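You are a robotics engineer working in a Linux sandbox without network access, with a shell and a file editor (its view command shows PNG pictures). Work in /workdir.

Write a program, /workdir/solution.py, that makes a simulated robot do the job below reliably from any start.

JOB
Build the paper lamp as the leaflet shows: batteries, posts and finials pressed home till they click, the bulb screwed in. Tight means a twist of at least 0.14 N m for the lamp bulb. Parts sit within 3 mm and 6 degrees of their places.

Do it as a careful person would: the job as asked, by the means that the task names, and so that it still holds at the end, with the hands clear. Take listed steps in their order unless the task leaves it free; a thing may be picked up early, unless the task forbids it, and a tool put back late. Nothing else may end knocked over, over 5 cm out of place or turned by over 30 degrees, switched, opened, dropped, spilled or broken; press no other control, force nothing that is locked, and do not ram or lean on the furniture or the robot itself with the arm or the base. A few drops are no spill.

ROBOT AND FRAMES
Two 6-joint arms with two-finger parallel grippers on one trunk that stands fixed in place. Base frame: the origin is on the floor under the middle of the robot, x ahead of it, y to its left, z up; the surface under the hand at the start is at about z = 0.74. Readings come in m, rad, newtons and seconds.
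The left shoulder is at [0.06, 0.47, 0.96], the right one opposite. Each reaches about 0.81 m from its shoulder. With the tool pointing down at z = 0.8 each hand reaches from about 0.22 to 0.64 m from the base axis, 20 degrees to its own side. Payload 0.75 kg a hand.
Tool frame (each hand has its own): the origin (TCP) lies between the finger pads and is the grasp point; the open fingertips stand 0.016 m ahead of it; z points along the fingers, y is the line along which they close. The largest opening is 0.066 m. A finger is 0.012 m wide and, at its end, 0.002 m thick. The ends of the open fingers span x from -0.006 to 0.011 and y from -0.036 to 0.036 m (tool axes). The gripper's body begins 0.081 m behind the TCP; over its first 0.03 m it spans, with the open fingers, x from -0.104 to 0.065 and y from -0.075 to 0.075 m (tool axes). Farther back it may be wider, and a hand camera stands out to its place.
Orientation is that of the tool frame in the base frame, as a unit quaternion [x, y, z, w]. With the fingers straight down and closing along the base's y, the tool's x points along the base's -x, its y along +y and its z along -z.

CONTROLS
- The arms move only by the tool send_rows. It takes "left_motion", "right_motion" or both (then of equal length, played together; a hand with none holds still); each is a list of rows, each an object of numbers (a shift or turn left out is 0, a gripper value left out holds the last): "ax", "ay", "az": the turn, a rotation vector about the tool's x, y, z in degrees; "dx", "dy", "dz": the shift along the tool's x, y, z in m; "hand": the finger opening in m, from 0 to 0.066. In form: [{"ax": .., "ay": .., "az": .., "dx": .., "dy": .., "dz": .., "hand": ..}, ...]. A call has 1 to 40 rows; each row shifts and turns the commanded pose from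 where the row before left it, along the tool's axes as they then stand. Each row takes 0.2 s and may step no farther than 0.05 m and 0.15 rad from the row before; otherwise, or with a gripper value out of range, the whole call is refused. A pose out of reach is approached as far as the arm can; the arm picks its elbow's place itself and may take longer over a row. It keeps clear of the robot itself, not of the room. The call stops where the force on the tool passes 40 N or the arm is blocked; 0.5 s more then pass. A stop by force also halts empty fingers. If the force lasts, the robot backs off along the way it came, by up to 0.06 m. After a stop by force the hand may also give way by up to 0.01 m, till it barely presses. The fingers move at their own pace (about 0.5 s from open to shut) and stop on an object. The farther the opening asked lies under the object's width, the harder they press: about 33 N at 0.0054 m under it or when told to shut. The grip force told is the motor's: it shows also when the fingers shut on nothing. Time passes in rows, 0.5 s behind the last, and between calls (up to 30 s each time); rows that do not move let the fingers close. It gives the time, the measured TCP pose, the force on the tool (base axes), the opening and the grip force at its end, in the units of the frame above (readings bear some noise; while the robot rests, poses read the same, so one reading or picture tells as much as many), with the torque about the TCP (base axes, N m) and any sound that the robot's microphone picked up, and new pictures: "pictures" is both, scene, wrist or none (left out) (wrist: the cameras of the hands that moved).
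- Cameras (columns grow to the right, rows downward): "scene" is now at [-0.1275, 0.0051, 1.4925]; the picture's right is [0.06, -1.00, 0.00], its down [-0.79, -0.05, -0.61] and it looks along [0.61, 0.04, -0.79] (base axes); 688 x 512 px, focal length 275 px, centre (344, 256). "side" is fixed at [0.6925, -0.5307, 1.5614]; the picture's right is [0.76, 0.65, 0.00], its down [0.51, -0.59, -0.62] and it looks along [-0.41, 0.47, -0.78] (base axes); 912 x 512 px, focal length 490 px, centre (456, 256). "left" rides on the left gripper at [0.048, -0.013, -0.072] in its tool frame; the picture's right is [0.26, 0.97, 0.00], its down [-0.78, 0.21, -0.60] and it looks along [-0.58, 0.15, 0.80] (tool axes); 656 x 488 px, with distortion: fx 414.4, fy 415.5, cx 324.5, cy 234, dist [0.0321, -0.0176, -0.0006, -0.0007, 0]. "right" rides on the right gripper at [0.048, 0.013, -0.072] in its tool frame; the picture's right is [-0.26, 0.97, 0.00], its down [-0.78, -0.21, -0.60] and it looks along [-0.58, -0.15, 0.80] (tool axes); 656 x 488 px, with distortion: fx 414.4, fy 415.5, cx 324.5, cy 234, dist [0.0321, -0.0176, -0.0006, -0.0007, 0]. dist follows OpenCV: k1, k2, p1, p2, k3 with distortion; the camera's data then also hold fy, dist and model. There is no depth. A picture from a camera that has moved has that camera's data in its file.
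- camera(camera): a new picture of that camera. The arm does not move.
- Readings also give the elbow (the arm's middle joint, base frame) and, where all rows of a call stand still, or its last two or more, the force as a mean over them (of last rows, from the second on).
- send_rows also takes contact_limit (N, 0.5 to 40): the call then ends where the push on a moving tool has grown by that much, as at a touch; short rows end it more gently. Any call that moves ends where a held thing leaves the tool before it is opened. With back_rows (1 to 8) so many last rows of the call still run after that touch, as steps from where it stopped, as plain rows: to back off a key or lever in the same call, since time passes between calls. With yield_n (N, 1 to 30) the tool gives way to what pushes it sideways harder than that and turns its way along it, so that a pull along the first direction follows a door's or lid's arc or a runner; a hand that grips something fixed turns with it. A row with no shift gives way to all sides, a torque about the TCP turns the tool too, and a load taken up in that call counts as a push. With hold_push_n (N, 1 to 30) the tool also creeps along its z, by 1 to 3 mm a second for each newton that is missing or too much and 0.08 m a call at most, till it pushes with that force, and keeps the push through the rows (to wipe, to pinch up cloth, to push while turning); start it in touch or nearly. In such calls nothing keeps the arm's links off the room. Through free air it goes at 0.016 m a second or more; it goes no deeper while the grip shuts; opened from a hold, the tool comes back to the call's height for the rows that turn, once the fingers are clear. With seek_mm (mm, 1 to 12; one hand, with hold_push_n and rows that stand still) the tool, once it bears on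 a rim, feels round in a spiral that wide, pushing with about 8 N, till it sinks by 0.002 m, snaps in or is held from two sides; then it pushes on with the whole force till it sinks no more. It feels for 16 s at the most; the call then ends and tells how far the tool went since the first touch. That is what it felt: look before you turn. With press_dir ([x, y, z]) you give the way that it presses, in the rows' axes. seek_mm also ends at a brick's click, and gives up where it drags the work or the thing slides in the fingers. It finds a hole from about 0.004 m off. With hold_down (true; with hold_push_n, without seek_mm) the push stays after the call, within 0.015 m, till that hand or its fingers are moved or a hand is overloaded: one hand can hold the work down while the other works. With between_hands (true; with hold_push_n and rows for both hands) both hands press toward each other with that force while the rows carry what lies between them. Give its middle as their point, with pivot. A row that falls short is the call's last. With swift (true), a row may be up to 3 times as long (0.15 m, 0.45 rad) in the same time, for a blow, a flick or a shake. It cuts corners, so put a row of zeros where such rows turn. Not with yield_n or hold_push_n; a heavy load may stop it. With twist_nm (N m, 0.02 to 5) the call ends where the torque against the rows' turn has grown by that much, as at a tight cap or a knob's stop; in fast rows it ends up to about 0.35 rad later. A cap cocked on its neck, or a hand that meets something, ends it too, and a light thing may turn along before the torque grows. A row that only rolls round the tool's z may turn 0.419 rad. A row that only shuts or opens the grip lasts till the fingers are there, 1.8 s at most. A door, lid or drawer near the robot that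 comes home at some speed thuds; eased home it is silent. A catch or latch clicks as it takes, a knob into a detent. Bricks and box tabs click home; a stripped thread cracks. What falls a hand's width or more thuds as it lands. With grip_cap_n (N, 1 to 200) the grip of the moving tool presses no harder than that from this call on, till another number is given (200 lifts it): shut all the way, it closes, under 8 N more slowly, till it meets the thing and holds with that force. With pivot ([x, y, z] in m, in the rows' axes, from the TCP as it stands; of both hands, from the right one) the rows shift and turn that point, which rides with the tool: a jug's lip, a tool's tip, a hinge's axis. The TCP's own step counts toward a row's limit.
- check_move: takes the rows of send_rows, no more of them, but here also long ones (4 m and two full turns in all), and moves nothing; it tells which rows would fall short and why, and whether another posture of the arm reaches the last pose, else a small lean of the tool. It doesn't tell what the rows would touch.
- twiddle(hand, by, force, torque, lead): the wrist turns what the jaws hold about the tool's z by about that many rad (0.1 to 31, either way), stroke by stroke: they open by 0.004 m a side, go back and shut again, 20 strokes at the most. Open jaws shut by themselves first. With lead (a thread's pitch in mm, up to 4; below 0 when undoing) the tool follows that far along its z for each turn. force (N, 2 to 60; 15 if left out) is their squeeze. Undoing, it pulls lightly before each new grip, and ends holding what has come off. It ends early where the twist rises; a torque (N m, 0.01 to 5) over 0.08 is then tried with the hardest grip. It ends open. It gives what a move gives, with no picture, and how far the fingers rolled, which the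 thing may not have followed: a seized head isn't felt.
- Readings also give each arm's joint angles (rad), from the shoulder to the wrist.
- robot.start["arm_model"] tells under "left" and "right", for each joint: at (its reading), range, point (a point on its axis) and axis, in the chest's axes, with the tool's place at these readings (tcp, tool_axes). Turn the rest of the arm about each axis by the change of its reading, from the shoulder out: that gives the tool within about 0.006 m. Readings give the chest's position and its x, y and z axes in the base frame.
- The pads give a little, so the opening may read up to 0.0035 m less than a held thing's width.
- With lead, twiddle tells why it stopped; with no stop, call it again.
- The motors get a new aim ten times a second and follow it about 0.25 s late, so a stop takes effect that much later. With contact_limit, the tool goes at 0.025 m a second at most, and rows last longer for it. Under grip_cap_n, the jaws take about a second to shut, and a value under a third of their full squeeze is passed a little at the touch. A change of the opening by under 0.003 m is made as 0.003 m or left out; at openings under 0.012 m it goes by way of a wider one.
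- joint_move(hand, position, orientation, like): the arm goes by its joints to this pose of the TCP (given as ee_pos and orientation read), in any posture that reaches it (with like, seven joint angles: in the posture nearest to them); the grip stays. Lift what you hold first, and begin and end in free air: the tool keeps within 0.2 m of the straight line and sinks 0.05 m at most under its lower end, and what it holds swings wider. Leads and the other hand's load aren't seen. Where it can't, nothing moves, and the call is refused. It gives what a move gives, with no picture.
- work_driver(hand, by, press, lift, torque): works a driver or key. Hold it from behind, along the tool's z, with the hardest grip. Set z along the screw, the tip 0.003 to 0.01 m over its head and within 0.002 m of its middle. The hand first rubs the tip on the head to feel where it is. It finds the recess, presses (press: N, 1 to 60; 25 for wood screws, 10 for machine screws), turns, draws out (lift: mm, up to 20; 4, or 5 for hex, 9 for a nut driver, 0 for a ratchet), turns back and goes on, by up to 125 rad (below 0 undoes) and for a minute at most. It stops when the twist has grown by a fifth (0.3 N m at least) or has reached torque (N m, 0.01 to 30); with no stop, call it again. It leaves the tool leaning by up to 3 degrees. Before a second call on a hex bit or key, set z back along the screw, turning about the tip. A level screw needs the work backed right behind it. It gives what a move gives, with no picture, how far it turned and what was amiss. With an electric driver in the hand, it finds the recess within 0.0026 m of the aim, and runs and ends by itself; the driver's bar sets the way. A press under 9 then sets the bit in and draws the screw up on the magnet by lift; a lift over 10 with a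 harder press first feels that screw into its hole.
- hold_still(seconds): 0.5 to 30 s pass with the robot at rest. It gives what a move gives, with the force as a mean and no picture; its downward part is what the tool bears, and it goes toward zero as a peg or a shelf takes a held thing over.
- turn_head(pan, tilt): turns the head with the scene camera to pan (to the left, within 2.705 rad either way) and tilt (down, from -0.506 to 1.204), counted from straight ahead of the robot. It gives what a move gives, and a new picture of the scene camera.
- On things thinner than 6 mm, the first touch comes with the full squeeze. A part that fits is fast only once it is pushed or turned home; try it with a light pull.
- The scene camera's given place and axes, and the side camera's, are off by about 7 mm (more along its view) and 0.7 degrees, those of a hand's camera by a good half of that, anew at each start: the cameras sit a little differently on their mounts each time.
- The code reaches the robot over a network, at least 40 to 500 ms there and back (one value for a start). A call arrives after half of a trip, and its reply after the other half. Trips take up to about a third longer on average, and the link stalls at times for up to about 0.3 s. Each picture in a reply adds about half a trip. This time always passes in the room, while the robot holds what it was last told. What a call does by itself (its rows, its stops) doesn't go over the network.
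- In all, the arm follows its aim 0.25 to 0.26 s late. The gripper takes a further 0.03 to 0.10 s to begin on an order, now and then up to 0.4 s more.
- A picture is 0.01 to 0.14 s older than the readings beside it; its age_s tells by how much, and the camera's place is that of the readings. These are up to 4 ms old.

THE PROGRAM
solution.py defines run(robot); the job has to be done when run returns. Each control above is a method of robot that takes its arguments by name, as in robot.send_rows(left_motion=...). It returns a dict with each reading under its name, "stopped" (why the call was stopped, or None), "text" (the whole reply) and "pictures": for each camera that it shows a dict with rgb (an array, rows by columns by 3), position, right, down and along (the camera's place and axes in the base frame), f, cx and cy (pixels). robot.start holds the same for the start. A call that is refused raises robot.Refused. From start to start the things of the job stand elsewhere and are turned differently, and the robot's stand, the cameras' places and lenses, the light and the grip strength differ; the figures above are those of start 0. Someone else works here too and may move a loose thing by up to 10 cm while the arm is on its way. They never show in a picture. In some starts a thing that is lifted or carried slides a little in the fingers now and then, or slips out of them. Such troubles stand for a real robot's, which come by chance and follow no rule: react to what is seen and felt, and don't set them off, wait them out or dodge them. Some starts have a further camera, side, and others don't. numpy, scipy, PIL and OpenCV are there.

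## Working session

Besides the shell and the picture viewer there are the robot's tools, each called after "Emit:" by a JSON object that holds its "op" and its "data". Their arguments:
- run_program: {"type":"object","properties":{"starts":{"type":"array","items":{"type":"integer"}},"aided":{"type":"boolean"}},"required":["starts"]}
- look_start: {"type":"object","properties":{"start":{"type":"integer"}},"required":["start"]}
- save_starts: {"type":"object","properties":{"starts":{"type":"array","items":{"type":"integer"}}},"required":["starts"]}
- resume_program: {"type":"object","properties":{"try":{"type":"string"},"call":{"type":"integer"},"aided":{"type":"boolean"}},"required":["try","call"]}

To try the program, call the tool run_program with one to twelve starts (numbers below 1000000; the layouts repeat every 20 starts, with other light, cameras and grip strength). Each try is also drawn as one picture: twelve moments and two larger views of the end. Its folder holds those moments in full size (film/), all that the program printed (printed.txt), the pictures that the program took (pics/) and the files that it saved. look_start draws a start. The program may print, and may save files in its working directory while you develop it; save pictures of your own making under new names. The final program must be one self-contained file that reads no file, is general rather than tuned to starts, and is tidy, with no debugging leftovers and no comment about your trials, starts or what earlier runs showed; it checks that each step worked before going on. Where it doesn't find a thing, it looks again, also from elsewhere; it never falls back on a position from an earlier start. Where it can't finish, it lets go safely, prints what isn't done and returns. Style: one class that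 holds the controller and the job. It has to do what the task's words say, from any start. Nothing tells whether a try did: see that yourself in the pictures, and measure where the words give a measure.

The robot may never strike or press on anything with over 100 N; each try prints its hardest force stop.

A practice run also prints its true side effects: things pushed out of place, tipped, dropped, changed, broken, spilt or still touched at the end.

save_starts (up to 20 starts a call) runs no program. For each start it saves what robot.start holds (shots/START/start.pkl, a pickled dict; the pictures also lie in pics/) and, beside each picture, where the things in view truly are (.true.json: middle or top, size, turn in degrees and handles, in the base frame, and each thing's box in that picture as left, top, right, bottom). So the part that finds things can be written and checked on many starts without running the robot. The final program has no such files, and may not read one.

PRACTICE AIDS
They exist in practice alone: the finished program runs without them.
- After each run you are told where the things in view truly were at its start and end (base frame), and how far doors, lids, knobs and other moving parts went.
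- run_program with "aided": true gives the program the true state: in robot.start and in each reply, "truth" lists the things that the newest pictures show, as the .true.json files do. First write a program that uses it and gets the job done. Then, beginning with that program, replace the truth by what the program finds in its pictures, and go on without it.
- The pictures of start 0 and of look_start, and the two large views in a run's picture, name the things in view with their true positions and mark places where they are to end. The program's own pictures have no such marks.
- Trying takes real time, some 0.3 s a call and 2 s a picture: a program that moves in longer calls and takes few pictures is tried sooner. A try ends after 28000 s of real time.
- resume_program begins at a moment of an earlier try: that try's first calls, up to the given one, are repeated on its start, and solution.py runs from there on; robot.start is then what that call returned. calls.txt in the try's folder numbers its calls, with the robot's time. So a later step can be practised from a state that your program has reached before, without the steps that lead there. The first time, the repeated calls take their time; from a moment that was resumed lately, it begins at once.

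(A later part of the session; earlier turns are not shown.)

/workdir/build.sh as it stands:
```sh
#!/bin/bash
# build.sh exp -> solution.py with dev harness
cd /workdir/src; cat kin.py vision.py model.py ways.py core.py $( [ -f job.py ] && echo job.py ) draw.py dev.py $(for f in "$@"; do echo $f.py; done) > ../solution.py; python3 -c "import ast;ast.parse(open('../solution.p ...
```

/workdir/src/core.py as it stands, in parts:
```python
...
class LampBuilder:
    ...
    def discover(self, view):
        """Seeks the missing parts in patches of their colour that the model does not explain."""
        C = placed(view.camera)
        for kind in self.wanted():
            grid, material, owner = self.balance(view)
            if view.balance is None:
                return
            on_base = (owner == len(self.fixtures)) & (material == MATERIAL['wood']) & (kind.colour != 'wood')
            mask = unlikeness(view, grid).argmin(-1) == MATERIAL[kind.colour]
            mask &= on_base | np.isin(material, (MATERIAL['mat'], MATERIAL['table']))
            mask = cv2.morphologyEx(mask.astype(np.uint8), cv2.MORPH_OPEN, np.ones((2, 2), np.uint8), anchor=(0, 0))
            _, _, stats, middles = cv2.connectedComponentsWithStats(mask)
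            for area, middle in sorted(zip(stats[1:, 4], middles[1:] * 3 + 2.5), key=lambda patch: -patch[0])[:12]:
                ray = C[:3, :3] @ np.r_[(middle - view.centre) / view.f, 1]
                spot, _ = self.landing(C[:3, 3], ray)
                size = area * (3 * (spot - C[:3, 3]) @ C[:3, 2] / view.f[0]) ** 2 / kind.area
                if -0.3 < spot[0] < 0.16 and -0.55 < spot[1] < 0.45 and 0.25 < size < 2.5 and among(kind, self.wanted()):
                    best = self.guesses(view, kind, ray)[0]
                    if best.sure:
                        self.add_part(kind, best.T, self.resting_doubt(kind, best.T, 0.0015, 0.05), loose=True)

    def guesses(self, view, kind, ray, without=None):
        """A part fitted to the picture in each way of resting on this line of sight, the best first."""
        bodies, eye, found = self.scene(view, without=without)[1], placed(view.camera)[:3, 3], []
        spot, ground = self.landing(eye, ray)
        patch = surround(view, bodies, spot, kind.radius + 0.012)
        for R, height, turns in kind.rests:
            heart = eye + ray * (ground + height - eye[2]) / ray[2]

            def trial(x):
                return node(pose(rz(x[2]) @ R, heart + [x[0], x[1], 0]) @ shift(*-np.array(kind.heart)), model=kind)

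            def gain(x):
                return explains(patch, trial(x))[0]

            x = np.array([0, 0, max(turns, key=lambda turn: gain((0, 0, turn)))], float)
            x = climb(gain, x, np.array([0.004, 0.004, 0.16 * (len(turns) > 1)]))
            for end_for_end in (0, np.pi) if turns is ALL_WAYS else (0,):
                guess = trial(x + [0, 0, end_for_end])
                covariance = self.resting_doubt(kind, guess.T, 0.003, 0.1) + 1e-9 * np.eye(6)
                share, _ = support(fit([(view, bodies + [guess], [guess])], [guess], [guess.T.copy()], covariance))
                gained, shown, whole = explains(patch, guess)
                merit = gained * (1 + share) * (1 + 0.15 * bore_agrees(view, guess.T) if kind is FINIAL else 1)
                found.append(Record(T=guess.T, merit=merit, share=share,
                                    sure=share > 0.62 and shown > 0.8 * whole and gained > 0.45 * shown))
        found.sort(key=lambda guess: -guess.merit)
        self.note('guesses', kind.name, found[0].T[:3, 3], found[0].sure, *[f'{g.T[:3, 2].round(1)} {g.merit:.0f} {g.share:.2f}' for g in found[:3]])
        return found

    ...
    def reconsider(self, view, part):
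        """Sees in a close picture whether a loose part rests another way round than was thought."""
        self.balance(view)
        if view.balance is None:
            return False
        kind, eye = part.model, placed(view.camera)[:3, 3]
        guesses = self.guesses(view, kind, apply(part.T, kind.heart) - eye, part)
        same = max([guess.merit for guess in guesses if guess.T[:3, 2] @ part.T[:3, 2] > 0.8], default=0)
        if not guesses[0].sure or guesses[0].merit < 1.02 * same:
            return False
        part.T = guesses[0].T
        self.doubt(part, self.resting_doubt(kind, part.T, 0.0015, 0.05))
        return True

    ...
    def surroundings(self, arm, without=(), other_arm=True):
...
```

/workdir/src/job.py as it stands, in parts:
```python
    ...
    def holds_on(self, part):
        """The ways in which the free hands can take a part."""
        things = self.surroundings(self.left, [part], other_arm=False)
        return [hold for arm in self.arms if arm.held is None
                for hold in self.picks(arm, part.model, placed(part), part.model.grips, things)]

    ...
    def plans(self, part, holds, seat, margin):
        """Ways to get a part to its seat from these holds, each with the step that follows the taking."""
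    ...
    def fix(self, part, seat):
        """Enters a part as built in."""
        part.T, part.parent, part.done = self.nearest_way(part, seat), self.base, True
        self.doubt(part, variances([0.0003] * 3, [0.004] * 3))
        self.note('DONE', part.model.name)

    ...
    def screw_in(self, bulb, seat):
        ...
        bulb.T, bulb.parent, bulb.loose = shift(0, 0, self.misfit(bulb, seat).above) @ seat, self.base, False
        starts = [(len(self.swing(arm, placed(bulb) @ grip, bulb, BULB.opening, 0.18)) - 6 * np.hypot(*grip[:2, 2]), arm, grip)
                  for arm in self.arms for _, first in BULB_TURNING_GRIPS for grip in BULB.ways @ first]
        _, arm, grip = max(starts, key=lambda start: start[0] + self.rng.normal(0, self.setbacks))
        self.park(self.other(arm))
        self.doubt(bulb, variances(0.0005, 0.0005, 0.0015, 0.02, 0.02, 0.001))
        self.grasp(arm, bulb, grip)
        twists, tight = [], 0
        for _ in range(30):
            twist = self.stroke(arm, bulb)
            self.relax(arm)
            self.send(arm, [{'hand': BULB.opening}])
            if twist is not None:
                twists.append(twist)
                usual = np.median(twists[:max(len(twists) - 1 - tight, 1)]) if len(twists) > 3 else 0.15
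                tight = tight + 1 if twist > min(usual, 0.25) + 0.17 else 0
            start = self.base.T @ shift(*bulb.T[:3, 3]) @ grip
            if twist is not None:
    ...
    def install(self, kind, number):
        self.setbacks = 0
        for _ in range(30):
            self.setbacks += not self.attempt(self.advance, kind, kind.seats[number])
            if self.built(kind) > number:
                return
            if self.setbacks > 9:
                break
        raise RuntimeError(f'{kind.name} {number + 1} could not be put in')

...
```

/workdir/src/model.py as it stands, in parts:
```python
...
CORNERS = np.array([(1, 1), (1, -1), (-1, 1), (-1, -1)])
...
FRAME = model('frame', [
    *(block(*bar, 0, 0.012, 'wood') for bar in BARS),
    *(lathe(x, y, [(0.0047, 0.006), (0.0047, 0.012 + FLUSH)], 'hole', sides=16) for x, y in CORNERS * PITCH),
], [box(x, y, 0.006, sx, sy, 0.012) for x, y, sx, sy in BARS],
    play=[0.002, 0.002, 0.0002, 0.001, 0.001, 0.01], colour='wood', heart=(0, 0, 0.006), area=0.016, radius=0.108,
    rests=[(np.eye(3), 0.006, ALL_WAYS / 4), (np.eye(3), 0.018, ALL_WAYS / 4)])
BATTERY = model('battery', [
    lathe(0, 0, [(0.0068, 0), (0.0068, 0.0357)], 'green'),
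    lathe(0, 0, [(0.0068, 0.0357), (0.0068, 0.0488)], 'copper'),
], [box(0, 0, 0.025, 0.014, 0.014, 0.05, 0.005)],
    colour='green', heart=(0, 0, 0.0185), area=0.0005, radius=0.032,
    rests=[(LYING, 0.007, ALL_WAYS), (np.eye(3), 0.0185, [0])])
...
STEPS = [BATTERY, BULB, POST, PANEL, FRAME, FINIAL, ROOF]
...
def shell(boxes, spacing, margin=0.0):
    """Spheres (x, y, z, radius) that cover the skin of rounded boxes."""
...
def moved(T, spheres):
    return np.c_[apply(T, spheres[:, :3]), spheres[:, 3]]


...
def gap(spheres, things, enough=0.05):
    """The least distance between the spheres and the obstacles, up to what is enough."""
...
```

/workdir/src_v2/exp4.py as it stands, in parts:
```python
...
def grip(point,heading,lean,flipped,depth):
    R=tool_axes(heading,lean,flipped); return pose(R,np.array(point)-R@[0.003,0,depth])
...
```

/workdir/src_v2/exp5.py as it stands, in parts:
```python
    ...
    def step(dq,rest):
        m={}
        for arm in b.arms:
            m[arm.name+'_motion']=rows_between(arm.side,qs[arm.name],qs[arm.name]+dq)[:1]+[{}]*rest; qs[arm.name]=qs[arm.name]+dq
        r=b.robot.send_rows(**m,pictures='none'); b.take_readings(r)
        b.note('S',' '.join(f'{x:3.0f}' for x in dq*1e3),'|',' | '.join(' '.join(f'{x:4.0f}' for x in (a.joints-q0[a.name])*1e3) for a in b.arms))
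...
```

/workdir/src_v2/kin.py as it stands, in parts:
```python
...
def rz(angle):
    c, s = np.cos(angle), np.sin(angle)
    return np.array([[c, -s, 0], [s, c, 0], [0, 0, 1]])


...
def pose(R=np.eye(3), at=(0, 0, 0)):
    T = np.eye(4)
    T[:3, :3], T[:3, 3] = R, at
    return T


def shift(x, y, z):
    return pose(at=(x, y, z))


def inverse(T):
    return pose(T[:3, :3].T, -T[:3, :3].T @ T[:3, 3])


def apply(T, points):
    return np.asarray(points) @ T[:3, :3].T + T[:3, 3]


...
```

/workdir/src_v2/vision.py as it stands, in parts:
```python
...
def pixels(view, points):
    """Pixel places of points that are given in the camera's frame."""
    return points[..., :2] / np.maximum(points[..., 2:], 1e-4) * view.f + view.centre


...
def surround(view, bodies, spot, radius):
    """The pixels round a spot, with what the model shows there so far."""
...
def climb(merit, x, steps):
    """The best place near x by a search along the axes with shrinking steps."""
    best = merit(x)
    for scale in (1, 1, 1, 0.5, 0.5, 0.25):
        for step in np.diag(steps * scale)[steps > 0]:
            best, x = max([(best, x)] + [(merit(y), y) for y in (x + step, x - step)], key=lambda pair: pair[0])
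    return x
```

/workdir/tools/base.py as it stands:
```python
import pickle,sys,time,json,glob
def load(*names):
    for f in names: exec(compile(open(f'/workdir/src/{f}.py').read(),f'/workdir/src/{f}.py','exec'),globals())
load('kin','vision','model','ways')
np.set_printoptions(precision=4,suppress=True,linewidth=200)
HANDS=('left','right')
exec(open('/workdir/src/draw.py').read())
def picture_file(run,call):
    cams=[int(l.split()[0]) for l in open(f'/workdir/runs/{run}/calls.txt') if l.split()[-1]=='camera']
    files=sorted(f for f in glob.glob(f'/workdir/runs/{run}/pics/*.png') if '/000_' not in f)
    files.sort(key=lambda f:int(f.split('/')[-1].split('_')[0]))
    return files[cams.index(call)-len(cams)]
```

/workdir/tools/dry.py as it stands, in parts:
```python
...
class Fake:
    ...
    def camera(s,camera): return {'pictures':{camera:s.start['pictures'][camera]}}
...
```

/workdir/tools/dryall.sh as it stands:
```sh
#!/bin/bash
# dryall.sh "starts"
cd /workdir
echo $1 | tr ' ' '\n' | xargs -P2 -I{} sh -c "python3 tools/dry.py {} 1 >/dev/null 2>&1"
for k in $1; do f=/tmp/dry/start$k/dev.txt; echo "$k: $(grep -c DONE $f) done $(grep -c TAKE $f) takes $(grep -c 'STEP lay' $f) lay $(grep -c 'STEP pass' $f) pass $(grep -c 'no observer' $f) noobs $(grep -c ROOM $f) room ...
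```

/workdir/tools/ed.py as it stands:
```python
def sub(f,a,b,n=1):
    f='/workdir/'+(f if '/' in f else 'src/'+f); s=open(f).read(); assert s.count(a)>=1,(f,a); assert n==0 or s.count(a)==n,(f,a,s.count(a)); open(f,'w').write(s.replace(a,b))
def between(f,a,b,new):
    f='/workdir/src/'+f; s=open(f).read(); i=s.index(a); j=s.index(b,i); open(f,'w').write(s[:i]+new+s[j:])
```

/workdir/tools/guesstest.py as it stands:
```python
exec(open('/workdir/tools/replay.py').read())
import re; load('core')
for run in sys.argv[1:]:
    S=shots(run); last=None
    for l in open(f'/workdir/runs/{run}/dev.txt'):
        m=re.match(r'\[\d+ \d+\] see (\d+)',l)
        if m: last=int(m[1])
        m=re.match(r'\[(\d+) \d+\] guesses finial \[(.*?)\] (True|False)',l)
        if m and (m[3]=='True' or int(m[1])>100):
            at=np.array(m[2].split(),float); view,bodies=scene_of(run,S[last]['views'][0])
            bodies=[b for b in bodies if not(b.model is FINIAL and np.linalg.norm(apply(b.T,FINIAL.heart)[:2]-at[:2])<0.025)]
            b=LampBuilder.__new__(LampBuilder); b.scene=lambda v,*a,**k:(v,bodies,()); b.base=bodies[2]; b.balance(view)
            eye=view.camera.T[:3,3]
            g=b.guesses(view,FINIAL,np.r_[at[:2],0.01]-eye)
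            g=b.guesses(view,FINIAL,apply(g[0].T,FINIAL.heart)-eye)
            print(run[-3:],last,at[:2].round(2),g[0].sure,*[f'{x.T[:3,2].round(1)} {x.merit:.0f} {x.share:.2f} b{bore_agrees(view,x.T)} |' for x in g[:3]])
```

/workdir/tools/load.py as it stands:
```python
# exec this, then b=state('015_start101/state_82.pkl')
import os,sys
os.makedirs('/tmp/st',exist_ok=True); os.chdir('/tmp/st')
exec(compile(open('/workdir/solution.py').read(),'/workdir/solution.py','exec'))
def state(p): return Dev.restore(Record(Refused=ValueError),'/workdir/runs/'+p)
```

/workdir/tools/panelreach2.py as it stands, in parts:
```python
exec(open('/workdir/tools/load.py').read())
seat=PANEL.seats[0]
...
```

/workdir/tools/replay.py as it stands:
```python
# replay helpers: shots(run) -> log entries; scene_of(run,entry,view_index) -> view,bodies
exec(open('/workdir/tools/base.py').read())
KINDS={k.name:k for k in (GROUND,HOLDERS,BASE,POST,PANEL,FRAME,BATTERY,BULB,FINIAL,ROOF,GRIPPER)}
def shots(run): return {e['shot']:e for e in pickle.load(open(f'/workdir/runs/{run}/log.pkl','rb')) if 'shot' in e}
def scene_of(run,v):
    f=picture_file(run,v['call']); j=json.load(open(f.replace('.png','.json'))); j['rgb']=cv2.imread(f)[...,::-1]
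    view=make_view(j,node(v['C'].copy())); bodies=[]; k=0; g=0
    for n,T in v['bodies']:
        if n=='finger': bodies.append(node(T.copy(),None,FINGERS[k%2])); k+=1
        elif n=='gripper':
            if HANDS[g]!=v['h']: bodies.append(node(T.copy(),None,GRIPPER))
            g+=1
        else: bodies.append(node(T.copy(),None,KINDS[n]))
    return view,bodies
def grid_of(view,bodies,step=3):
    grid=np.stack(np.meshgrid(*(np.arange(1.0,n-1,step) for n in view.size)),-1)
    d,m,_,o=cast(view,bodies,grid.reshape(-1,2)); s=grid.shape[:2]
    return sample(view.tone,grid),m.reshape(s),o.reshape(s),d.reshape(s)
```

```bash
cd /workdir; python3 - <<'E'
exec(open('/workdir/tools/ed.py').read())
sub('core.py',"""                found.append(Record(T=guess.T, merit=merit, share=share,
                                    sure=share > 0.62 and shown > 0.8 * whole and gained > 0.45 * shown))""","""                found.append(Record(T=guess.T, merit=merit, share=share * (shown > 0.8 * whole and gained > 0.45 * shown)))""")
sub('core.py',"if best.sure:","if best.share > 0.62:")
sub('core.py',"found[0].sure,","found[0].share > 0.62,")
sub('core.py',"if not guesses[0].sure or","if guesses[0].share < 0.45 or")
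sub('tools/guesstest.py',"g[0].sure","g[0].share>0.62")
E
./build.sh full; ls runs/015_start101/state_* runs/015_start108/state_* | head -8; cat > tools/mc.py <<'E'
exec(open('/workdir/tools/load.py').read())
import glob
name=sys.argv[1]; kind=eval(name); N=int(sys.argv[2]); rng=np.random.default_rng(1); bad=0; lay=0
for n in range(N):
    run=['100','101','105','107','108','109','117'][n%7]
    f=min(glob.glob(f'/workdir/runs/015_start{run}/state_*.pkl'),key=lambda f:int(f.split('_')[-1][:-4]))
    b=state(f.split('runs/')[1]); b.setbacks=2
    for a in b.arms: a.jaws=None
    for k in STEPS[:STEPS.index(kind)]:
        for p,s in zip([p for p in b.parts if p.model is k],k.seats): b.fix(p,s)
    cand=[p for p in b.parts if p.model is kind]; p=cand[rng.integers(len(cand))]; T0=p.T
    things=b.surroundings(b.left,[p,b.fixtures[0]],other_arm=False)
    for i in range(200):
        d=rng.uniform(0.04,0.1); a=rng.uniform(0,7); h=apply(T0,kind.heart); T=shift(*(h+[d*np.cos(a),d*np.sin(a),0]))@pose(rz(rng.normal(0,0.5)))@shift(*-h)@T0
        c=apply(T,kind.heart)
        if -0.235<c[0]<0.1 and abs(c[1])<0.41 and gap(moved(T,shell(kind.boxes,0.008)),things)>0.008: break
    p.T=T; holds=b.holds_on(p); plans=b.plans(p,holds,kind.seats[0],b.margin)
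    if not plans: bad+=1; print(name,run,c.round(3),T[:3,2].round(1),'holds',len(holds),'gap',round(gap(moved(T,shell(kind.boxes,0.008)),things),3),flush=True)
    else: lay+=max(plans,key=lambda p:p.merit).step.func.__name__!='put_in'
print(name,'bad',bad,'lay',lay,'of',N)
E
(python3 tools/mc.py BATTERY 100; python3 tools/mc.py ROOF 40) > /tmp/mc1.txt 2>&1 & (python3 tools/mc.py FINIAL 60; python3 tools/mc.py BULB 40 ) > /tmp/mc2.txt 2>&1; wait; cat /tmp/mc1.txt /tmp/mc2.txt
```

```text
runs/015_start101/state_47.pkl
runs/015_start101/state_56.pkl
runs/015_start101/state_82.pkl
runs/015_start108/state_1016.pkl
runs/015_start108/state_118.pkl
runs/015_start108/state_129.pkl
runs/015_start108/state_137.pkl
runs/015_start108/state_147.pkl
BATTERY 101 [-0.199 -0.177  0.007] [ 1.   0.1 -0. ] holds 0 gap 0.008
BATTERY bad 1 lay 47 of 100
ROOF bad 0 lay 0 of 40
Traceback (most recent call last):
  File "/workdir/tools/mc.py", line 9, in <module>
    for k in STEPS[:STEPS.index(kind)]:
                    ~~~~~~~~~~~^^^^^^
ValueError: operands could not be broadcast together with shapes (26,4) (50,4) 
Traceback (most recent call last):
  File "/workdir/tools/mc.py", line 9, in <module>
    for k in STEPS[:STEPS.index(kind)]:
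                    ~~~~~~~~~~~^^^^^^
ValueError: The truth value of an array with more than one element is ambiguous. Use a.any() or a.all()
```

```bash
cd /workdir; sed -i 's/STEPS.index(kind)/[s.name for s in STEPS].index(kind.name)/' tools/mc.py; python3 tools/mc.py FINIAL 70 > /tmp/mc1.txt 2>&1 & python3 tools/mc.py BULB 50 > /tmp/mc2.txt 2>&1; wait; cat /tmp/mc1.txt /tmp/mc2.txt; STATE=015_start101/state_82.pkl python3 - <<'E'
exec(open('/workdir/tools/load.py').read())
b=state('015_start101/state_82.pkl')
for a in b.arms: a.jaws=None
for sb in (0,2,4):
  b.setbacks=sb
  for p in b.parts:
    if p.model is BATTERY and not p.done:
        h=b.holds_on(p); print(p.T[:3,3],len(h),[(x.arm.name,round(x.merit,2),x.grip[2,1].round(1)) for x in h][:4],[(pl.step.func.__name__,round(pl.merit,1)) for pl in b.plans(p,h,BATTERY.seats[1],b.margin)][:3])
E
```

```text
FINIAL 107 [-0.224 -0.114  0.009] [ 0.1  1.  -0. ] holds 0 gap 0.017
FINIAL bad 1 lay 15 of 70
BULB bad 0 lay 6 of 50
[-0.2326 -0.0946  0.0067] 4 [('left', np.float64(-1.62), np.float64(1.0)), ('left', np.float64(-1.52), np.float64(-1.0)), ('right', np.float64(-1.43), np.float64(1.0)), ('right', np.float64(-1.02), np.float64(-1.0))] [('lay_down', np.float64(-1.9)), ('lay_down', np.float64(-2.0)), ('lay_down', np.float64(-1.7))]
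[-0.2326 -0.0946  0.0067] 4 [('left', np.float64(-1.87), np.float64(1.0)), ('left', np.float64(-1.92), np.float64(-1.0)), ('right', np.float64(-1.18), np.float64(1.0)), ('right', np.float64(-0.68), np.float64(-1.0))] [('lay_down', np.float64(-1.9)), ('lay_down', np.float64(-1.3)), ('lay_down', np.float64(-1.7))]
[-0.2326 -0.0946  0.0067] 4 [('left', np.float64(-1.23), np.float64(1.0)), ('left', np.float64(-2.03), np.float64(-1.0)), ('right', np.float64(-1.41), np.float64(1.0)), ('right', np.float64(-0.14), np.float64(-1.0))] [('lay_down', np.float64(-2.2)), ('lay_down', np.float64(-1.5)), ('lay_down', np.float64(-2.1))]
```

```bash
cd /workdir; cat > tools/frametest.py <<'E'
exec(open('/workdir/tools/replay.py').read()); load('core')
for run in sys.argv[1:]:
    S=shots(run)
    for k in range(1,8):
        view,bodies=scene_of(run,S[k]['views'][0]); fr=[b for b in bodies if b.model is FRAME][0]; bodies=[b for b in bodies if b is not fr]
        b=LampBuilder.__new__(LampBuilder); b.scene=lambda v,*a,**k:(v,bodies,()); b.base=bodies[2]; b.fixtures=bodies[:2]; got=[]
        b.wanted=lambda:[FRAME]*(not got); b.add_part=lambda k,T,*a,**o: got.append(T); b.note=lambda *a: print('   ',*a)
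        uv=pixels(view,apply(inverse(view.camera.T)@fr.T,np.c_[CORNERS*0.076,np.zeros(4)])); inside=((uv>0)&(uv<view.size)).all(1).sum()
        print(run,k,'corners in view',inside); b.discover(view)
E
python3 tools/frametest.py 015_start108 015_start105 | tr -s ' ' | cut -c1-170
```

```text
015_start108 1 corners in view 3
 guesses frame [ 0.0214 0.2477 -0.0001] False [-0. 0. 1.] 81 0.00 [0. 0. 1.] 74 0.00
015_start108 2 corners in view 1
015_start108 3 corners in view 2
015_start108 4 corners in view 2
015_start108 5 corners in view 4
 guesses frame [0.0042 0.1379 0.0001] False [ 0. -0. 1.] -60 0.00 [-0. 0. 1.] -62 0.00
015_start108 6 corners in view 4
 guesses frame [0.0009 0.2469 0.0119] False [-0. 0. 1.] 273 0.00 [-0.1 0. 1. ] 186 0.00
 guesses frame [0.0008 0.141 0.012 ] False [0. 0. 1.] -93 0.00 [-0.1 -0.1 1. ] -134 0.00
015_start108 7 corners in view 4
015_start105 1 corners in view 2
 guesses frame [-0.0095 -0.2277 0.0116] False [0. 0. 1.] -199 0.00 [-0. 0. 1.] -251 0.00
015_start105 2 corners in view 1
015_start105 3 corners in view 1
015_start105 4 corners in view 2
015_start105 5 corners in view 4
 guesses frame [0.0002 0.1899 0.0121] False [ 0. -0. 1.] 137 0.00 [-0. 0. 1.] 107 0.00
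015_start105 6 corners in view 4
 guesses frame [0.0004 0.1896 0.0121] False [-0. -0. 1.] 67 0.00 [-0.1 -0. 1. ] 27 0.00
 guesses frame [0.0004 0.2646 0.0121] False [0. 0. 1.] -38 0.00 [-0.1 0. 1. ] -98 0.00
015_start105 7 corners in view 4
```

```bash
cd /workdir; python3 - <<'E'
exec(open('/workdir/tools/ed.py').read())
sub('core.py',"""        patch = surround(view, bodies, spot, kind.radius + 0.012)
""","""        spread = 0.45 * max(kind.radius - 0.055, 0)
        patch = surround(view, bodies, spot, kind.radius + 0.012 + spread)
""")
sub('core.py',"""            x = np.array([0, 0, max(turns, key=lambda turn: gain((0, 0, turn)))], float)
            x = climb(gain, x, np.array([0.004, 0.004, 0.16 * (len(turns) > 1)]))
""","""            starts = [(0, 0, turn) for turn in turns]
            starts += [(*self.rng.normal(0, spread, 2), self.rng.choice(turns)) for _ in range(int(8000 * spread))]
            x = climb(gain, np.array(max(starts, key=gain), float), np.array([0.004, 0.004, 0.16 * (len(turns) > 1)]))
""")
sub('tools/frametest.py',"b.base=bodies[2];","b.base=bodies[2]; b.rng=np.random.default_rng(0);")
sub('tools/guesstest.py',"b.base=bodies[2];","b.base=bodies[2]; b.rng=np.random.default_rng(0);")
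E
time python3 tools/frametest.py 015_start108 015_start105 015_start100| tr -s ' ' | cut -c1-170 | grep guesses
```

```text
 guesses frame [0.0014 0.2199 0.0126] False [-0. -0. 1.] 647 0.00 [-0.1 -0. 1. ] 501 0.00
 guesses frame [0.0006 0.2204 0.0122] False [0. 0. 1.] 524 0.00 [-0. -0. 1.] 408 0.00
 guesses frame [0.0008 0.2205 0.0121] True [-0. -0. 1.] 1140 0.89 [-0.1 0. 1. ] 789 0.54
 guesses frame [-0.0526 -0.2621 0.0001] False [-0. -0. 1.] -3 0.00 [0. 0. 1.] -20 0.00
 guesses frame [0.0003 0.2202 0.012 ] True [ 0. -0. 1.] 807 0.90 [-0. 0. 1.] 624 0.64
 guesses frame [0.0004 0.2201 0.0121] True [-0. 0. 1.] 990 0.90 [-0.1 -0. 1. ] 709 0.56
 guesses frame [0.0005 0.2203 0.0119] True [-0. 0. 1.] 799 0.81 [-0.1 -0. 1. ] 591 0.52
 guesses frame [0.0005 0.2204 0.0121] True [-0. 0. 1.] 841 0.78 [-0.1 -0. 1. ] 635 0.56
real	0m7.114s
user	0m9.397s
sys	0m0.209s
```

```bash
cd /workdir; python3 - <<'E'
exec(open('/workdir/tools/ed.py').read())
sub('job.py',"""        for _ in range(30):
            self.setbacks +=""","""        for _ in range(45):
            self.setbacks +=""")
sub('job.py',"if self.setbacks > 9:","if self.setbacks > 12:")
E
./build.sh full; tools/dryall.sh "12 17" | cut -c1-250; df -h /workdir | tail -1; free -m
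```

```text
12: 17 done 17 takes 0 lay 1 pass 0 noobs 2 room |   | [428 1165] pics 292 cpu 47.73
17: 17 done 19 takes 2 lay 2 pass 0 noobs 2 room |   1 the base is out of reach  | [454 1179] pics 307 cpu 78.38
/dev/vda        252G  4.1G   78G   5% /
               total        used        free      shared  buff/cache   available
Mem:            3984         335        3495          13         392        3649
Swap:              0           0           0
```

Emit:
{"op": "run_program", "data": {"starts": [101,123,137,132,124,126,130,135,139,122]}}

```text
start 101: the program ran to its end; ended at 1641 s after 849 calls; force stops 0; side effects: none; picture: runs/017_start101/film.png
truly, at the start (base frame, m): paper panel middle [0.33, -0.198, 0.816], turned 0.0 degrees; paper panel middle [0.33, -0.258, 0.816], turned 0.0 degrees; paper panel middle [0.33, -0.318, 0.816], turned 0.0 degrees; paper panel middle [0.33, -0.378, 0.816], turned 0.0 degrees; top frame middle [0.49, 0.17, 0.767], turned -90.0 degrees; lamp roof middle [0.532, -0.268, 0.771], turned -17.0 degrees; lamp battery middle [0.282, -0.141, 0.756], turned -83.0 degrees; lamp battery middle [0.364, -0.152, 0.756], turned -24.0 degrees; lamp bulb middle [0.371, -0.039, 0.765], turned 29.0 degrees; corner post middle [0.335, 0.1, 0.837], turned -90.0 degrees; brass finial middle [0.321, -0.161, 0.759], turned 41.0 degrees; corner post middle [0.335, 0.165, 0.837], turned -90.0 degrees; brass finial middle [0.341, -0.44, 0.759], turned -25.0 degrees; corner post middle [0.335, 0.23, 0.837], turned -90.0 degrees; brass finial middle [0.429, -0.328, 0.759], turned -16.0 degrees; corner post middle [0.335, 0.295, 0.837], turned -90.0 degrees
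truly, at the end (base frame, m): paper panel middle [0.491, 0.005, 0.846], turned -6.0 degrees; paper panel middle [0.545, -0.059, 0.846], turned -96.0 degrees; paper panel middle [0.48, -0.113, 0.846], turned 174.0 degrees; paper panel middle [0.425, -0.047, 0.846], turned -96.0 degrees; top frame middle [0.485, -0.054, 0.92], turned -96.0 degrees; lamp roof middle [0.484, -0.054, 0.941], turned 84.0 degrees; lamp battery middle [0.522, -0.076, 0.784], turned -66.0 degrees; lamp battery middle [0.525, -0.04, 0.784], turned -90.0 degrees; lamp bulb middle [0.485, -0.054, 0.814], turned 170.0 degrees; corner post middle [0.539, -0.12, 0.85], turned -96.0 degrees; brass finial middle [0.432, 0.011, 0.937], turned 123.0 degrees; corner post middle [0.42, -0.108, 0.85], turned 174.0 degrees; brass finial middle [0.42, -0.108, 0.937], turned -106.0 degrees; corner post middle [0.432, 0.012, 0.85], turned 174.0 degrees; brass finial middle [0.539, -0.12, 0.937], turned 114.0 degrees; corner post middle [0.551, 0.0, 0.85], turned 85.0 degrees
The lamp is built.

start 123: the program ran to its end; ended at 1982 s after 1265 calls; force stops 2, the hardest at 40 N; side effects: none; picture: runs/017_start123/film.png
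truly, at the start (base frame, m): paper panel middle [0.38, -0.148, 0.816], turned 0.0 degrees; paper panel middle [0.38, -0.208, 0.816], turned 0.0 degrees; paper panel middle [0.38, -0.268, 0.816], turned 0.0 degrees; paper panel middle [0.38, -0.328, 0.816], turned 0.0 degrees; top frame middle [0.54, 0.22, 0.767], turned -90.0 degrees; lamp roof middle [0.512, -0.181, 0.771], turned 63.0 degrees; lamp battery middle [0.353, -0.049, 0.756], turned -47.0 degrees; lamp battery middle [0.433, -0.054, 0.756], turned 31.0 degrees; lamp bulb middle [0.346, 0.014, 0.765], turned 147.0 degrees; corner post middle [0.385, 0.15, 0.837], turned -90.0 degrees; brass finial middle [0.57, -0.348, 0.759], turned -160.0 degrees; corner post middle [0.385, 0.215, 0.837], turned -90.0 degrees; brass finial middle [0.623, -0.31, 0.759], turned 153.0 degrees; corner post middle [0.385, 0.28, 0.837], turned -90.0 degrees; brass finial middle [0.54, -0.289, 0.759], turned -13.0 degrees; corner post middle [0.385, 0.345, 0.837], turned -90.0 degrees
truly, at the end (base frame, m): paper panel middle [0.51, -0.032, 0.846], turned 10.0 degrees; paper panel middle [0.441, 0.017, 0.846], turned 100.0 degrees; paper panel middle [0.56, 0.039, 0.846], turned -80.0 degrees; paper panel middle [0.491, 0.087, 0.846], turned 10.0 degrees; top frame middle [0.502, 0.028, 0.92], turned -80.0 degrees; lamp roof middle [0.501, 0.028, 0.941], turned 10.0 degrees; lamp battery middle [0.535, 0.052, 0.784], turned 45.0 degrees; lamp battery middle [0.541, 0.017, 0.784], turned -137.0 degrees; lamp bulb middle [0.501, 0.028, 0.814], turned -132.0 degrees; corner post middle [0.57, -0.021, 0.85], turned -170.0 degrees; brass finial middle [0.55, 0.097, 0.937], turned -163.0 degrees; corner post middle [0.55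, 0.097, 0.85], turned 100.0 degrees; brass finial middle [0.431, 0.077, 0.937], turned 148.0 degrees; corner post middle [0.452, -0.041, 0.85], turned 99.0 degrees; brass finial middle [0.57, -0.021, 0.937], turned -61.0 degrees; corner post middle [0.431, 0.077, 0.85], turned -169.0 degrees
Setback: there is no room to turn the bulb.
Setback: the finial does not go in.
Setback: the finial does not go in.
Setback: the finial lies another way round than it seemed.
The lamp is built.

start 137: the program ran to its end; ended at 995 s after 617 calls; force stops 2, the hardest at 40 N; side effects: none; picture: runs/017_start137/film.png
truly, at the start (base frame, m): paper panel middle [0.43, -0.148, 0.816], turned 0.0 degrees; paper panel middle [0.43, -0.208, 0.816], turned 0.0 degrees; paper panel middle [0.43, -0.268, 0.816], turned 0.0 degrees; paper panel middle [0.43, -0.328, 0.816], turned 0.0 degrees; top frame middle [0.59, 0.22, 0.767], turned -90.0 degrees; lamp roof middle [0.621, -0.152, 0.771], turned -173.0 degrees; lamp battery middle [0.386, -0.029, 0.756], turned 70.0 degrees; lamp battery middle [0.493, -0.054, 0.756], turned -17.0 degrees; lamp bulb middle [0.476, -0.019, 0.765], turned -35.0 degrees; corner post middle [0.435, 0.15, 0.837], turned -90.0 degrees; brass finial middle [0.523, -0.239, 0.759], turned 159.0 degrees; corner post middle [0.435, 0.215, 0.837], turned -90.0 degrees; brass finial middle [0.587, -0.358, 0.759], turned 51.0 degrees; corner post middle [0.435, 0.28, 0.837], turned -90.0 degrees; brass finial middle [0.521, -0.197, 0.759], turned 67.0 degrees; corner post middle [0.435, 0.345, 0.837], turned -90.0 degrees
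truly, at the end (base frame, m): paper panel middle [0.43, -0.145, 0.816], turned 0.0 degrees; paper panel middle [0.43, -0.205, 0.816], turned 0.0 degrees; paper panel middle [0.43, -0.265, 0.816], turned 0.0 degrees; paper panel middle [0.43, -0.325, 0.816], turned 0.0 degrees; top frame middle [0.59, 0.22, 0.767], turned -90.0 degrees; lamp roof middle [0.621, -0.152, 0.771], turned -173.0 degrees; lamp battery middle [0.62, 0.024, 0.785], turned 135.0 degrees; lamp battery middle [0.627, -0.011, 0.784], turned -82.0 degrees; lamp bulb middle [0.586, -0.001, 0.814], turned 82.0 degrees; corner post middle [0.657, -0.048, 0.85], turned -168.0 degrees; brass finial middle [0.523, -0.239, 0.759], turned 159.0 degrees; corner post middle [0.516, 0.046, 0.85], turned -79.0 degrees; brass finial middle [0.587, -0.358, 0.759], turned 51.0 degrees; corner post middle [0.539, -0.072, 0.85], turned -79.0 degrees; brass finial middle [0.521, -0.197, 0.759], turned 67.0 degrees; corner post middle [0.633, 0.07, 0.85], turned -78.0 degrees
Setback: no battery is within reach.
Setback: no battery is within reach.
Setback: no battery is within reach.
Setback: no battery is within reach.
Setback: no panel is within reach.
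Setback: no panel is within reach.
Setback: no panel is within reach.
Setback: no panel is within reach.
Setback: no panel is within reach.
Setback: no panel is within reach.
Setback: no panel is within reach.
Setback: no panel is within reach.
Setback: no panel is within reach.
Setback: no panel is within reach.
Setback: no panel is within reach.
Setback: no panel is within reach.
Setback: no panel is within reach.
Setback: panel 1 could not be put in.
Not put in: 4 x panel, 1 x frame, 4 x finial, 1 x roof.

start 132: the program ran to its end; ended at 1851 s after 1031 calls; force stops 2, the hardest at 40 N; side effects: none; picture: runs/017_start132/film.png
truly, at the start (base frame, m): paper panel middle [0.38, -0.148, 0.816], turned 0.0 degrees; paper panel middle [0.38, -0.208, 0.816], turned 0.0 degrees; paper panel middle [0.38, -0.268, 0.816], turned 0.0 degrees; paper panel middle [0.38, -0.328, 0.816], turned 0.0 degrees; top frame middle [0.54, 0.22, 0.767], turned -90.0 degrees; lamp roof middle [0.512, -0.212, 0.771], turned -87.0 degrees; lamp battery middle [0.369, -0.017, 0.756], turned -60.0 degrees; lamp battery middle [0.481, -0.105, 0.756], turned 62.0 degrees; lamp bulb middle [0.423, -0.028, 0.765], turned 55.0 degrees; corner post middle [0.385, 0.15, 0.837], turned -90.0 degrees; brass finial middle [0.484, -0.323, 0.759], turned -92.0 degrees; corner post middle [0.385, 0.215, 0.837], turned -90.0 degrees; brass finial middle [0.592, -0.384, 0.759], turned -166.0 degrees; corner post middle [0.385, 0.28, 0.837], turned -90.0 degrees; brass finial middle [0.4, -0.185, 0.759], turned 176.0 degrees; corner post middle [0.385, 0.345, 0.837], turned -90.0 degrees
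truly, at the end (base frame, m): paper panel middle [0.602, -0.004, 0.846], turned 80.0 degrees; paper panel middle [0.532, -0.053, 0.846], turned -10.0 degrees; paper panel middle [0.484, 0.015, 0.846], turned -100.0 degrees; paper panel middle [0.553, 0.065, 0.846], turned -10.0 degrees; top frame middle [0.543, 0.006, 0.92], turned -100.0 degrees; lamp roof middle [0.544, 0.006, 0.941], turned -100.0 degrees; lamp battery middle [0.583, 0.017, 0.784], turned 178.0 degrees; lamp battery middle [0.577, -0.019, 0.784], turned -164.0 degrees; lamp bulb middle [0.543, 0.006, 0.814], turned 115.0 degrees; corner post middle [0.591, -0.064, 0.85], turned -100.0 degrees; brass finial middle [0.591, -0.064, 0.937], turned -118.0 degrees; corner post middle [0.612, 0.054, 0.85], turned 169.0 degrees; brass finial middle [0.494, 0.075, 0.937], turned -131.0 degrees; corner post middle [0.473, -0.043, 0.85], turned 170.0 degrees; brass finial middle [0.473, -0.043, 0.937], turned -46.0 degrees; corner post middle [0.494, 0.075, 0.85], turned 169.0 degrees
Setback: there is no room to turn the bulb.
Setback: the post does not go in.
Setback: the post is not where it was.
Setback: the panel is not where it was.
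Setback: the panel is not where it was.
Setback: the right arm fell short.
Setback: the finial is not where it was.
Setback: the finial is not where it was.
Setback: the finial is not where it was.
The lamp is built.

start 124: the program ran to its end; ended at 1617 s after 820 calls; force stops 0; side effects: none; picture: runs/017_start124/film.png
truly, at the start (base frame, m): paper panel middle [0.28, -0.148, 0.816], turned 0.0 degrees; paper panel middle [0.28, -0.208, 0.816], turned 0.0 degrees; paper panel middle [0.28, -0.268, 0.816], turned 0.0 degrees; paper panel middle [0.28, -0.328, 0.816], turned 0.0 degrees; top frame middle [0.44, 0.22, 0.767], turned -90.0 degrees; lamp roof middle [0.443, -0.208, 0.771], turned 10.0 degrees; lamp battery middle [0.269, 0.043, 0.756], turned -110.0 degrees; lamp battery middle [0.265, 0.084, 0.756], turned -66.0 degrees; lamp bulb middle [0.264, -0.11, 0.765], turned 162.0 degrees; corner post middle [0.285, 0.15, 0.837], turned -90.0 degrees; brass finial middle [0.469, -0.348, 0.759], turned -35.0 degrees; corner post middle [0.285, 0.215, 0.837], turned -90.0 degrees; brass finial middle [0.467, -0.385, 0.759], turned 89.0 degrees; corner post middle [0.285, 0.28, 0.837], turned -90.0 degrees; brass finial middle [0.361, -0.278, 0.759], turned 62.0 degrees; corner post middle [0.285, 0.345, 0.837], turned -90.0 degrees
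truly, at the end (base frame, m): paper panel middle [0.5, 0.001, 0.846], turned 91.0 degrees; paper panel middle [0.443, -0.06, 0.846], turned -178.0 degrees; paper panel middle [0.381, -0.002, 0.846], turned -88.0 degrees; paper panel middle [0.44, 0.059, 0.846], turned -178.0 degrees; top frame middle [0.441, 0.0, 0.92], turned 1.0 degrees; lamp roof middle [0.44, 0.001, 0.941], turned 91.0 degrees; lamp battery middle [0.478, 0.018, 0.784], turned 26.0 degrees; lamp battery middle [0.479, -0.018, 0.784], turned -112.0 degrees; corner post middle [0.503, -0.059, 0.85], turned -87.0 degrees; brass finial middle [0.499, 0.061, 0.937], turned -76.0 degrees; corner post middle [0.383, -0.062, 0.85], turned 1.0 degrees; brass finial middle [0.503, -0.059, 0.937], turned 61.0 degrees; corner post middle [0.499, 0.061, 0.85], turned 2.0 degrees; brass finial middle [0.379, 0.058, 0.937], turned -26.0 degrees; corner post middle [0.379, 0.058, 0.85], turned 92.0 degrees; brass finial middle [0.383, -0.062, 0.937], turned 121.0 degrees
The lamp is built.

start 126: the program ran to its end; ended at 1720 s after 900 calls; force stops 0; side effects: none; picture: runs/017_start126/film.png
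truly, at the start (base frame, m): paper panel middle [0.33, -0.098, 0.816], turned 0.0 degrees; paper panel middle [0.33, -0.158, 0.816], turned 0.0 degrees; paper panel middle [0.33, -0.218, 0.816], turned 0.0 degrees; paper panel middle [0.33, -0.278, 0.816], turned 0.0 degrees; top frame middle [0.49, 0.27, 0.767], turned -90.0 degrees; lamp roof middle [0.5, -0.14, 0.771], turned -90.0 degrees; lamp battery middle [0.355, 0.134, 0.756], turned 36.0 degrees; lamp battery middle [0.286, -0.052, 0.756], turned -73.0 degrees; lamp bulb middle [0.334, 0.02, 0.765], turned 21.0 degrees; corner post middle [0.335, 0.2, 0.837], turned -90.0 degrees; brass finial middle [0.529, -0.216, 0.759], turned 124.0 degrees; corner post middle [0.335, 0.265, 0.837], turned -90.0 degrees; brass finial middle [0.576, -0.237, 0.759], turned -14.0 degrees; corner post middle [0.335, 0.33, 0.837], turned -90.0 degrees; brass finial middle [0.476, -0.212, 0.759], turned -84.0 degrees; corner post middle [0.335, 0.395, 0.837], turned -90.0 degrees
truly, at the end (base frame, m): paper panel middle [0.548, 0.055, 0.846], turned -91.0 degrees; paper panel middle [0.486, -0.004, 0.846], turned 0.0 degrees; paper panel middle [0.428, 0.056, 0.846], turned -91.0 degrees; paper panel middle [0.488, 0.116, 0.846], turned -1.0 degrees; top frame middle [0.488, 0.055, 0.92], turned 179.0 degrees; lamp roof middle [0.489, 0.055, 0.941], turned -91.0 degrees; lamp battery middle [0.526, 0.037, 0.784], turned -138.0 degrees; lamp battery middle [0.526, 0.073, 0.784], turned 133.0 degrees; lamp bulb middle [0.488, 0.055, 0.814], turned 175.0 degrees; corner post middle [0.429, 0.116, 0.85], turned 89.0 degrees; brass finial middle [0.549, 0.114, 0.937], turned -119.0 degrees; corner post middle [0.427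, -0.003, 0.849], turned 90.0 degrees; brass finial middle [0.427, -0.004, 0.937], turned 15.0 degrees; corner post middle [0.549, 0.114, 0.85], turned -1.0 degrees; brass finial middle [0.429, 0.116, 0.937], turned -128.0 degrees; corner post middle [0.547, -0.006, 0.85], turned 89.0 degrees
Setback: the battery is not where it was.
The lamp is built.

start 130: the program ran to its end; ended at 1566 s after 920 calls; force stops 0; side effects: none; picture: runs/017_start130/film.png
truly, at the start (base frame, m): paper panel middle [0.38, -0.098, 0.816], turned 0.0 degrees; paper panel middle [0.38, -0.158, 0.816], turned 0.0 degrees; paper panel middle [0.38, -0.218, 0.816], turned 0.0 degrees; paper panel middle [0.38, -0.278, 0.816], turned 0.0 degrees; top frame middle [0.54, 0.27, 0.767], turned -90.0 degrees; lamp roof middle [0.532, -0.111, 0.771], turned 158.0 degrees; lamp battery middle [0.373, 0.013, 0.756], turned -73.0 degrees; lamp battery middle [0.41, 0.068, 0.756], turned -21.0 degrees; lamp bulb middle [0.398, -0.041, 0.765], turned 174.0 degrees; corner post middle [0.385, 0.2, 0.837], turned -90.0 degrees; brass finial middle [0.559, -0.223, 0.759], turned -52.0 degrees; corner post middle [0.385, 0.265, 0.837], turned -90.0 degrees; brass finial middle [0.507, -0.33, 0.759], turned -103.0 degrees; corner post middle [0.385, 0.33, 0.837], turned -90.0 degrees; brass finial middle [0.473, -0.209, 0.759], turned 114.0 degrees; corner post middle [0.385, 0.395, 0.837], turned -90.0 degrees
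truly, at the end (base frame, m): paper panel middle [0.584, 0.085, 0.846], turned -71.0 degrees; paper panel middle [0.507, 0.122, 0.846], turned -161.0 degrees; paper panel middle [0.546, 0.009, 0.846], turned 18.0 degrees; paper panel middle [0.47, 0.047, 0.846], turned -72.0 degrees; top frame middle [0.527, 0.066, 0.92], turned -71.0 degrees; lamp roof middle [0.528, 0.067, 0.941], turned 109.0 degrees; lamp battery middle [0.568, 0.06, 0.784], turned 122.0 degrees; lamp battery middle [0.557, 0.094, 0.784], turned 139.0 degrees; lamp bulb middle [0.526, 0.065, 0.814], turned -171.0 degrees; corner post middle [0.489, -0.011, 0.85], turned 108.0 degrees; brass finial middle [0.602, 0.028, 0.937], turned -86.0 degrees; corner post middle [0.451, 0.103, 0.85], turned -161.0 degrees; brass finial middle [0.451, 0.103, 0.937], turned -129.0 degrees; corner post middle [0.564, 0.141, 0.85], turned 18.0 degrees; brass finial middle [0.564, 0.141, 0.937], turned 56.0 degrees; corner post middle [0.602, 0.028, 0.85], turned 19.0 degrees
Setback: the finial is not where it was.
The lamp is built.

start 135: the program ran to its end; ended at 1789 s after 1103 calls; force stops 0; side effects: none; picture: runs/017_start135/film.png
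truly, at the start (base frame, m): paper panel middle [0.28, -0.198, 0.816], turned 0.0 degrees; paper panel middle [0.28, -0.258, 0.816], turned 0.0 degrees; paper panel middle [0.28, -0.318, 0.816], turned 0.0 degrees; paper panel middle [0.28, -0.378, 0.816], turned 0.0 degrees; top frame middle [0.44, 0.17, 0.767], turned -90.0 degrees; lamp roof middle [0.45, -0.24, 0.771], turned -90.0 degrees; lamp battery middle [0.265, -0.005, 0.756], turned -88.0 degrees; lamp battery middle [0.241, -0.141, 0.756], turned -37.0 degrees; lamp bulb middle [0.313, -0.087, 0.765], turned 87.0 degrees; corner post middle [0.285, 0.1, 0.837], turned -90.0 degrees; brass finial middle [0.378, -0.192, 0.759], turned -77.0 degrees; corner post middle [0.285, 0.165, 0.837], turned -90.0 degrees; brass finial middle [0.442, -0.456, 0.759], turned -90.0 degrees; corner post middle [0.285, 0.23, 0.837], turned -90.0 degrees; brass finial middle [0.444, -0.355, 0.759], turned 39.0 degrees; corner post middle [0.285, 0.295, 0.837], turned -90.0 degrees
truly, at the end (base frame, m): paper panel middle [0.436, -0.116, 0.846], turned 179.0 degrees; paper panel middle [0.376, -0.055, 0.846], turned -91.0 degrees; paper panel middle [0.436, 0.004, 0.846], turned 180.0 degrees; paper panel middle [0.496, -0.057, 0.846], turned -91.0 degrees; top frame middle [0.435, -0.055, 0.92], turned -1.0 degrees; lamp roof middle [0.436, -0.056, 0.941], turned 180.0 degrees; lamp battery middle [0.474, -0.038, 0.784], turned -175.0 degrees; lamp battery middle [0.474, -0.074, 0.784], turned -116.0 degrees; lamp bulb middle [0.436, -0.056, 0.814], turned 169.0 degrees; corner post middle [0.496, -0.116, 0.85], turned -90.0 degrees; brass finial middle [0.376, -0.115, 0.937], turned 137.0 degrees; corner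 post middle [0.377, 0.005, 0.85], turned 90.0 degrees; brass finial middle [0.496, -0.116, 0.937], turned 89.0 degrees; corner post middle [0.376, -0.115, 0.85], turned -1.0 degrees; brass finial middle [0.497, 0.004, 0.937], turned -21.0 degrees; corner post middle [0.497, 0.004, 0.85], turned 0.0 degrees
Setback: the panel does not go in.
Setback: the panel does not go in.
Setback: the panel does not go in.
Setback: the finial is not where it was.
The lamp is built.

start 139: the program ran to its end; ended at 1922 s after 1282 calls; force stops 6, the hardest at 48 N; side effects: none; picture: runs/017_start139/film.png
truly, at the start (base frame, m): paper panel middle [0.28, -0.048, 0.816], turned 0.0 degrees; paper panel middle [0.28, -0.108, 0.816], turned 0.0 degrees; paper panel middle [0.28, -0.168, 0.816], turned 0.0 degrees; paper panel middle [0.28, -0.228, 0.816], turned 0.0 degrees; top frame middle [0.44, 0.32, 0.767], turned -90.0 degrees; lamp roof middle [0.489, -0.063, 0.771], turned 85.0 degrees; lamp battery middle [0.245, 0.09, 0.756], turned 71.0 degrees; lamp battery middle [0.267, 0.055, 0.756], turned -55.0 degrees; lamp bulb middle [0.298, 0.204, 0.765], turned 104.0 degrees; corner post middle [0.285, 0.25, 0.837], turned -90.0 degrees; brass finial middle [0.488, -0.149, 0.759], turned 120.0 degrees; corner post middle [0.285, 0.315, 0.837], turned -90.0 degrees; brass finial middle [0.455, -0.274, 0.759], turned 83.0 degrees; corner post middle [0.285, 0.38, 0.837], turned -90.0 degrees; brass finial middle [0.412, -0.071, 0.759], turned 160.0 degrees; corner post middle [0.285, 0.445, 0.837], turned -90.0 degrees
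truly, at the end (base frame, m): paper panel middle [0.489, 0.119, 0.846], turned -87.0 degrees; paper panel middle [0.426, 0.174, 0.846], turned 3.0 degrees; paper panel middle [0.433, 0.055, 0.846], turned 3.0 degrees; paper panel middle [0.369, 0.111, 0.846], turned -87.0 degrees; top frame middle [0.429, 0.115, 0.92], turned 3.0 degrees; lamp roof middle [0.429, 0.115, 0.941], turned 93.0 degrees; lamp battery middle [0.466, 0.135, 0.784], turned 118.0 degrees; lamp battery middle [0.468, 0.099, 0.784], turned 152.0 degrees; lamp bulb middle [0.429, 0.115, 0.814], turned 93.0 degrees; corner post middle [0.492, 0.058, 0.85], turned -176.0 degrees; brass finial middle [0.365, 0.171, 0.937], turned 168.0 degrees; corner post middle [0.485, 0.178, 0.85], turned 3.0 degrees; brass finial middle [0.372, 0.051, 0.937], turned -180.0 degrees; corner post middle [0.372, 0.051, 0.85], turned 93.0 degrees; brass finial middle [0.485, 0.178, 0.937], turned 80.0 degrees; corner post middle [0.365, 0.171, 0.85], turned 3.0 degrees
Setback: the finial does not go in.
Setback: the finial does not go in.
The lamp is built.

start 122: the program ran to its end; ended at 1482 s after 907 calls; force stops 8, the hardest at 40 N; side effects: none; picture: runs/017_start122/film.png
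truly, at the start (base frame, m): paper panel middle [0.33, -0.148, 0.816], turned 0.0 degrees; paper panel middle [0.33, -0.208, 0.816], turned 0.0 degrees; paper panel middle [0.33, -0.268, 0.816], turned 0.0 degrees; paper panel middle [0.33, -0.328, 0.816], turned 0.0 degrees; top frame middle [0.49, 0.22, 0.767], turned -90.0 degrees; lamp roof middle [0.455, -0.208, 0.771], turned -89.0 degrees; lamp battery middle [0.362, 0.112, 0.756], turned 50.0 degrees; lamp battery middle [0.291, 0.038, 0.756], turned -90.0 degrees; lamp bulb middle [0.367, -0.064, 0.765], turned 96.0 degrees; corner post middle [0.335, 0.15, 0.837], turned -90.0 degrees; brass finial middle [0.423, -0.335, 0.759], turned -94.0 degrees; corner post middle [0.335, 0.215, 0.837], turned -90.0 degrees; brass finial middle [0.541, -0.151, 0.759], turned 51.0 degrees; corner post middle [0.335, 0.28, 0.837], turned -90.0 degrees; brass finial middle [0.531, -0.275, 0.759], turned -89.0 degrees; corner post middle [0.335, 0.345, 0.837], turned -90.0 degrees
truly, at the end (base frame, m): paper panel middle [0.474, 0.063, 0.846], turned 13.0 degrees; paper panel middle [0.546, 0.018, 0.846], turned -77.0 degrees; paper panel middle [0.429, -0.009, 0.846], turned -77.0 degrees; paper panel middle [0.499, -0.054, 0.846], turned -167.0 degrees; top frame middle [0.487, 0.004, 0.92], turned -77.0 degrees; lamp roof middle [0.487, 0.003, 0.941], turned 13.0 degrees; lamp battery middle [0.528, -0.005, 0.784], turned -52.0 degrees; lamp battery middle [0.52, 0.03, 0.784], turned 114.0 degrees; lamp bulb middle [0.487, 0.004, 0.814], turned -146.0 degrees; corner post middle [0.558, -0.041, 0.85], turned -167.0 degrees; brass finial middle [0.558, -0.041, 0.937], turned -156.0 degrees; corner post middle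 [0.415, 0.05, 0.85], turned -167.0 degrees; brass finial middle [0.441, -0.067, 0.937], turned -13.0 degrees; corner post middle [0.441, -0.067, 0.85], turned 13.0 degrees; brass finial middle [0.532, 0.076, 0.937], turned -106.0 degrees; corner post middle [0.532, 0.076, 0.85], turned 13.0 degrees
Setback: the left arm was stopped.
Setback: the left arm was stopped.
Setback: the left arm was stopped.
Setback: the left arm was stopped.
Setback: the left arm was stopped.
Setback: the left arm was stopped.
Setback: the finial is not where it was.
Setback: the finial is not where it was.
The lamp is built.
```

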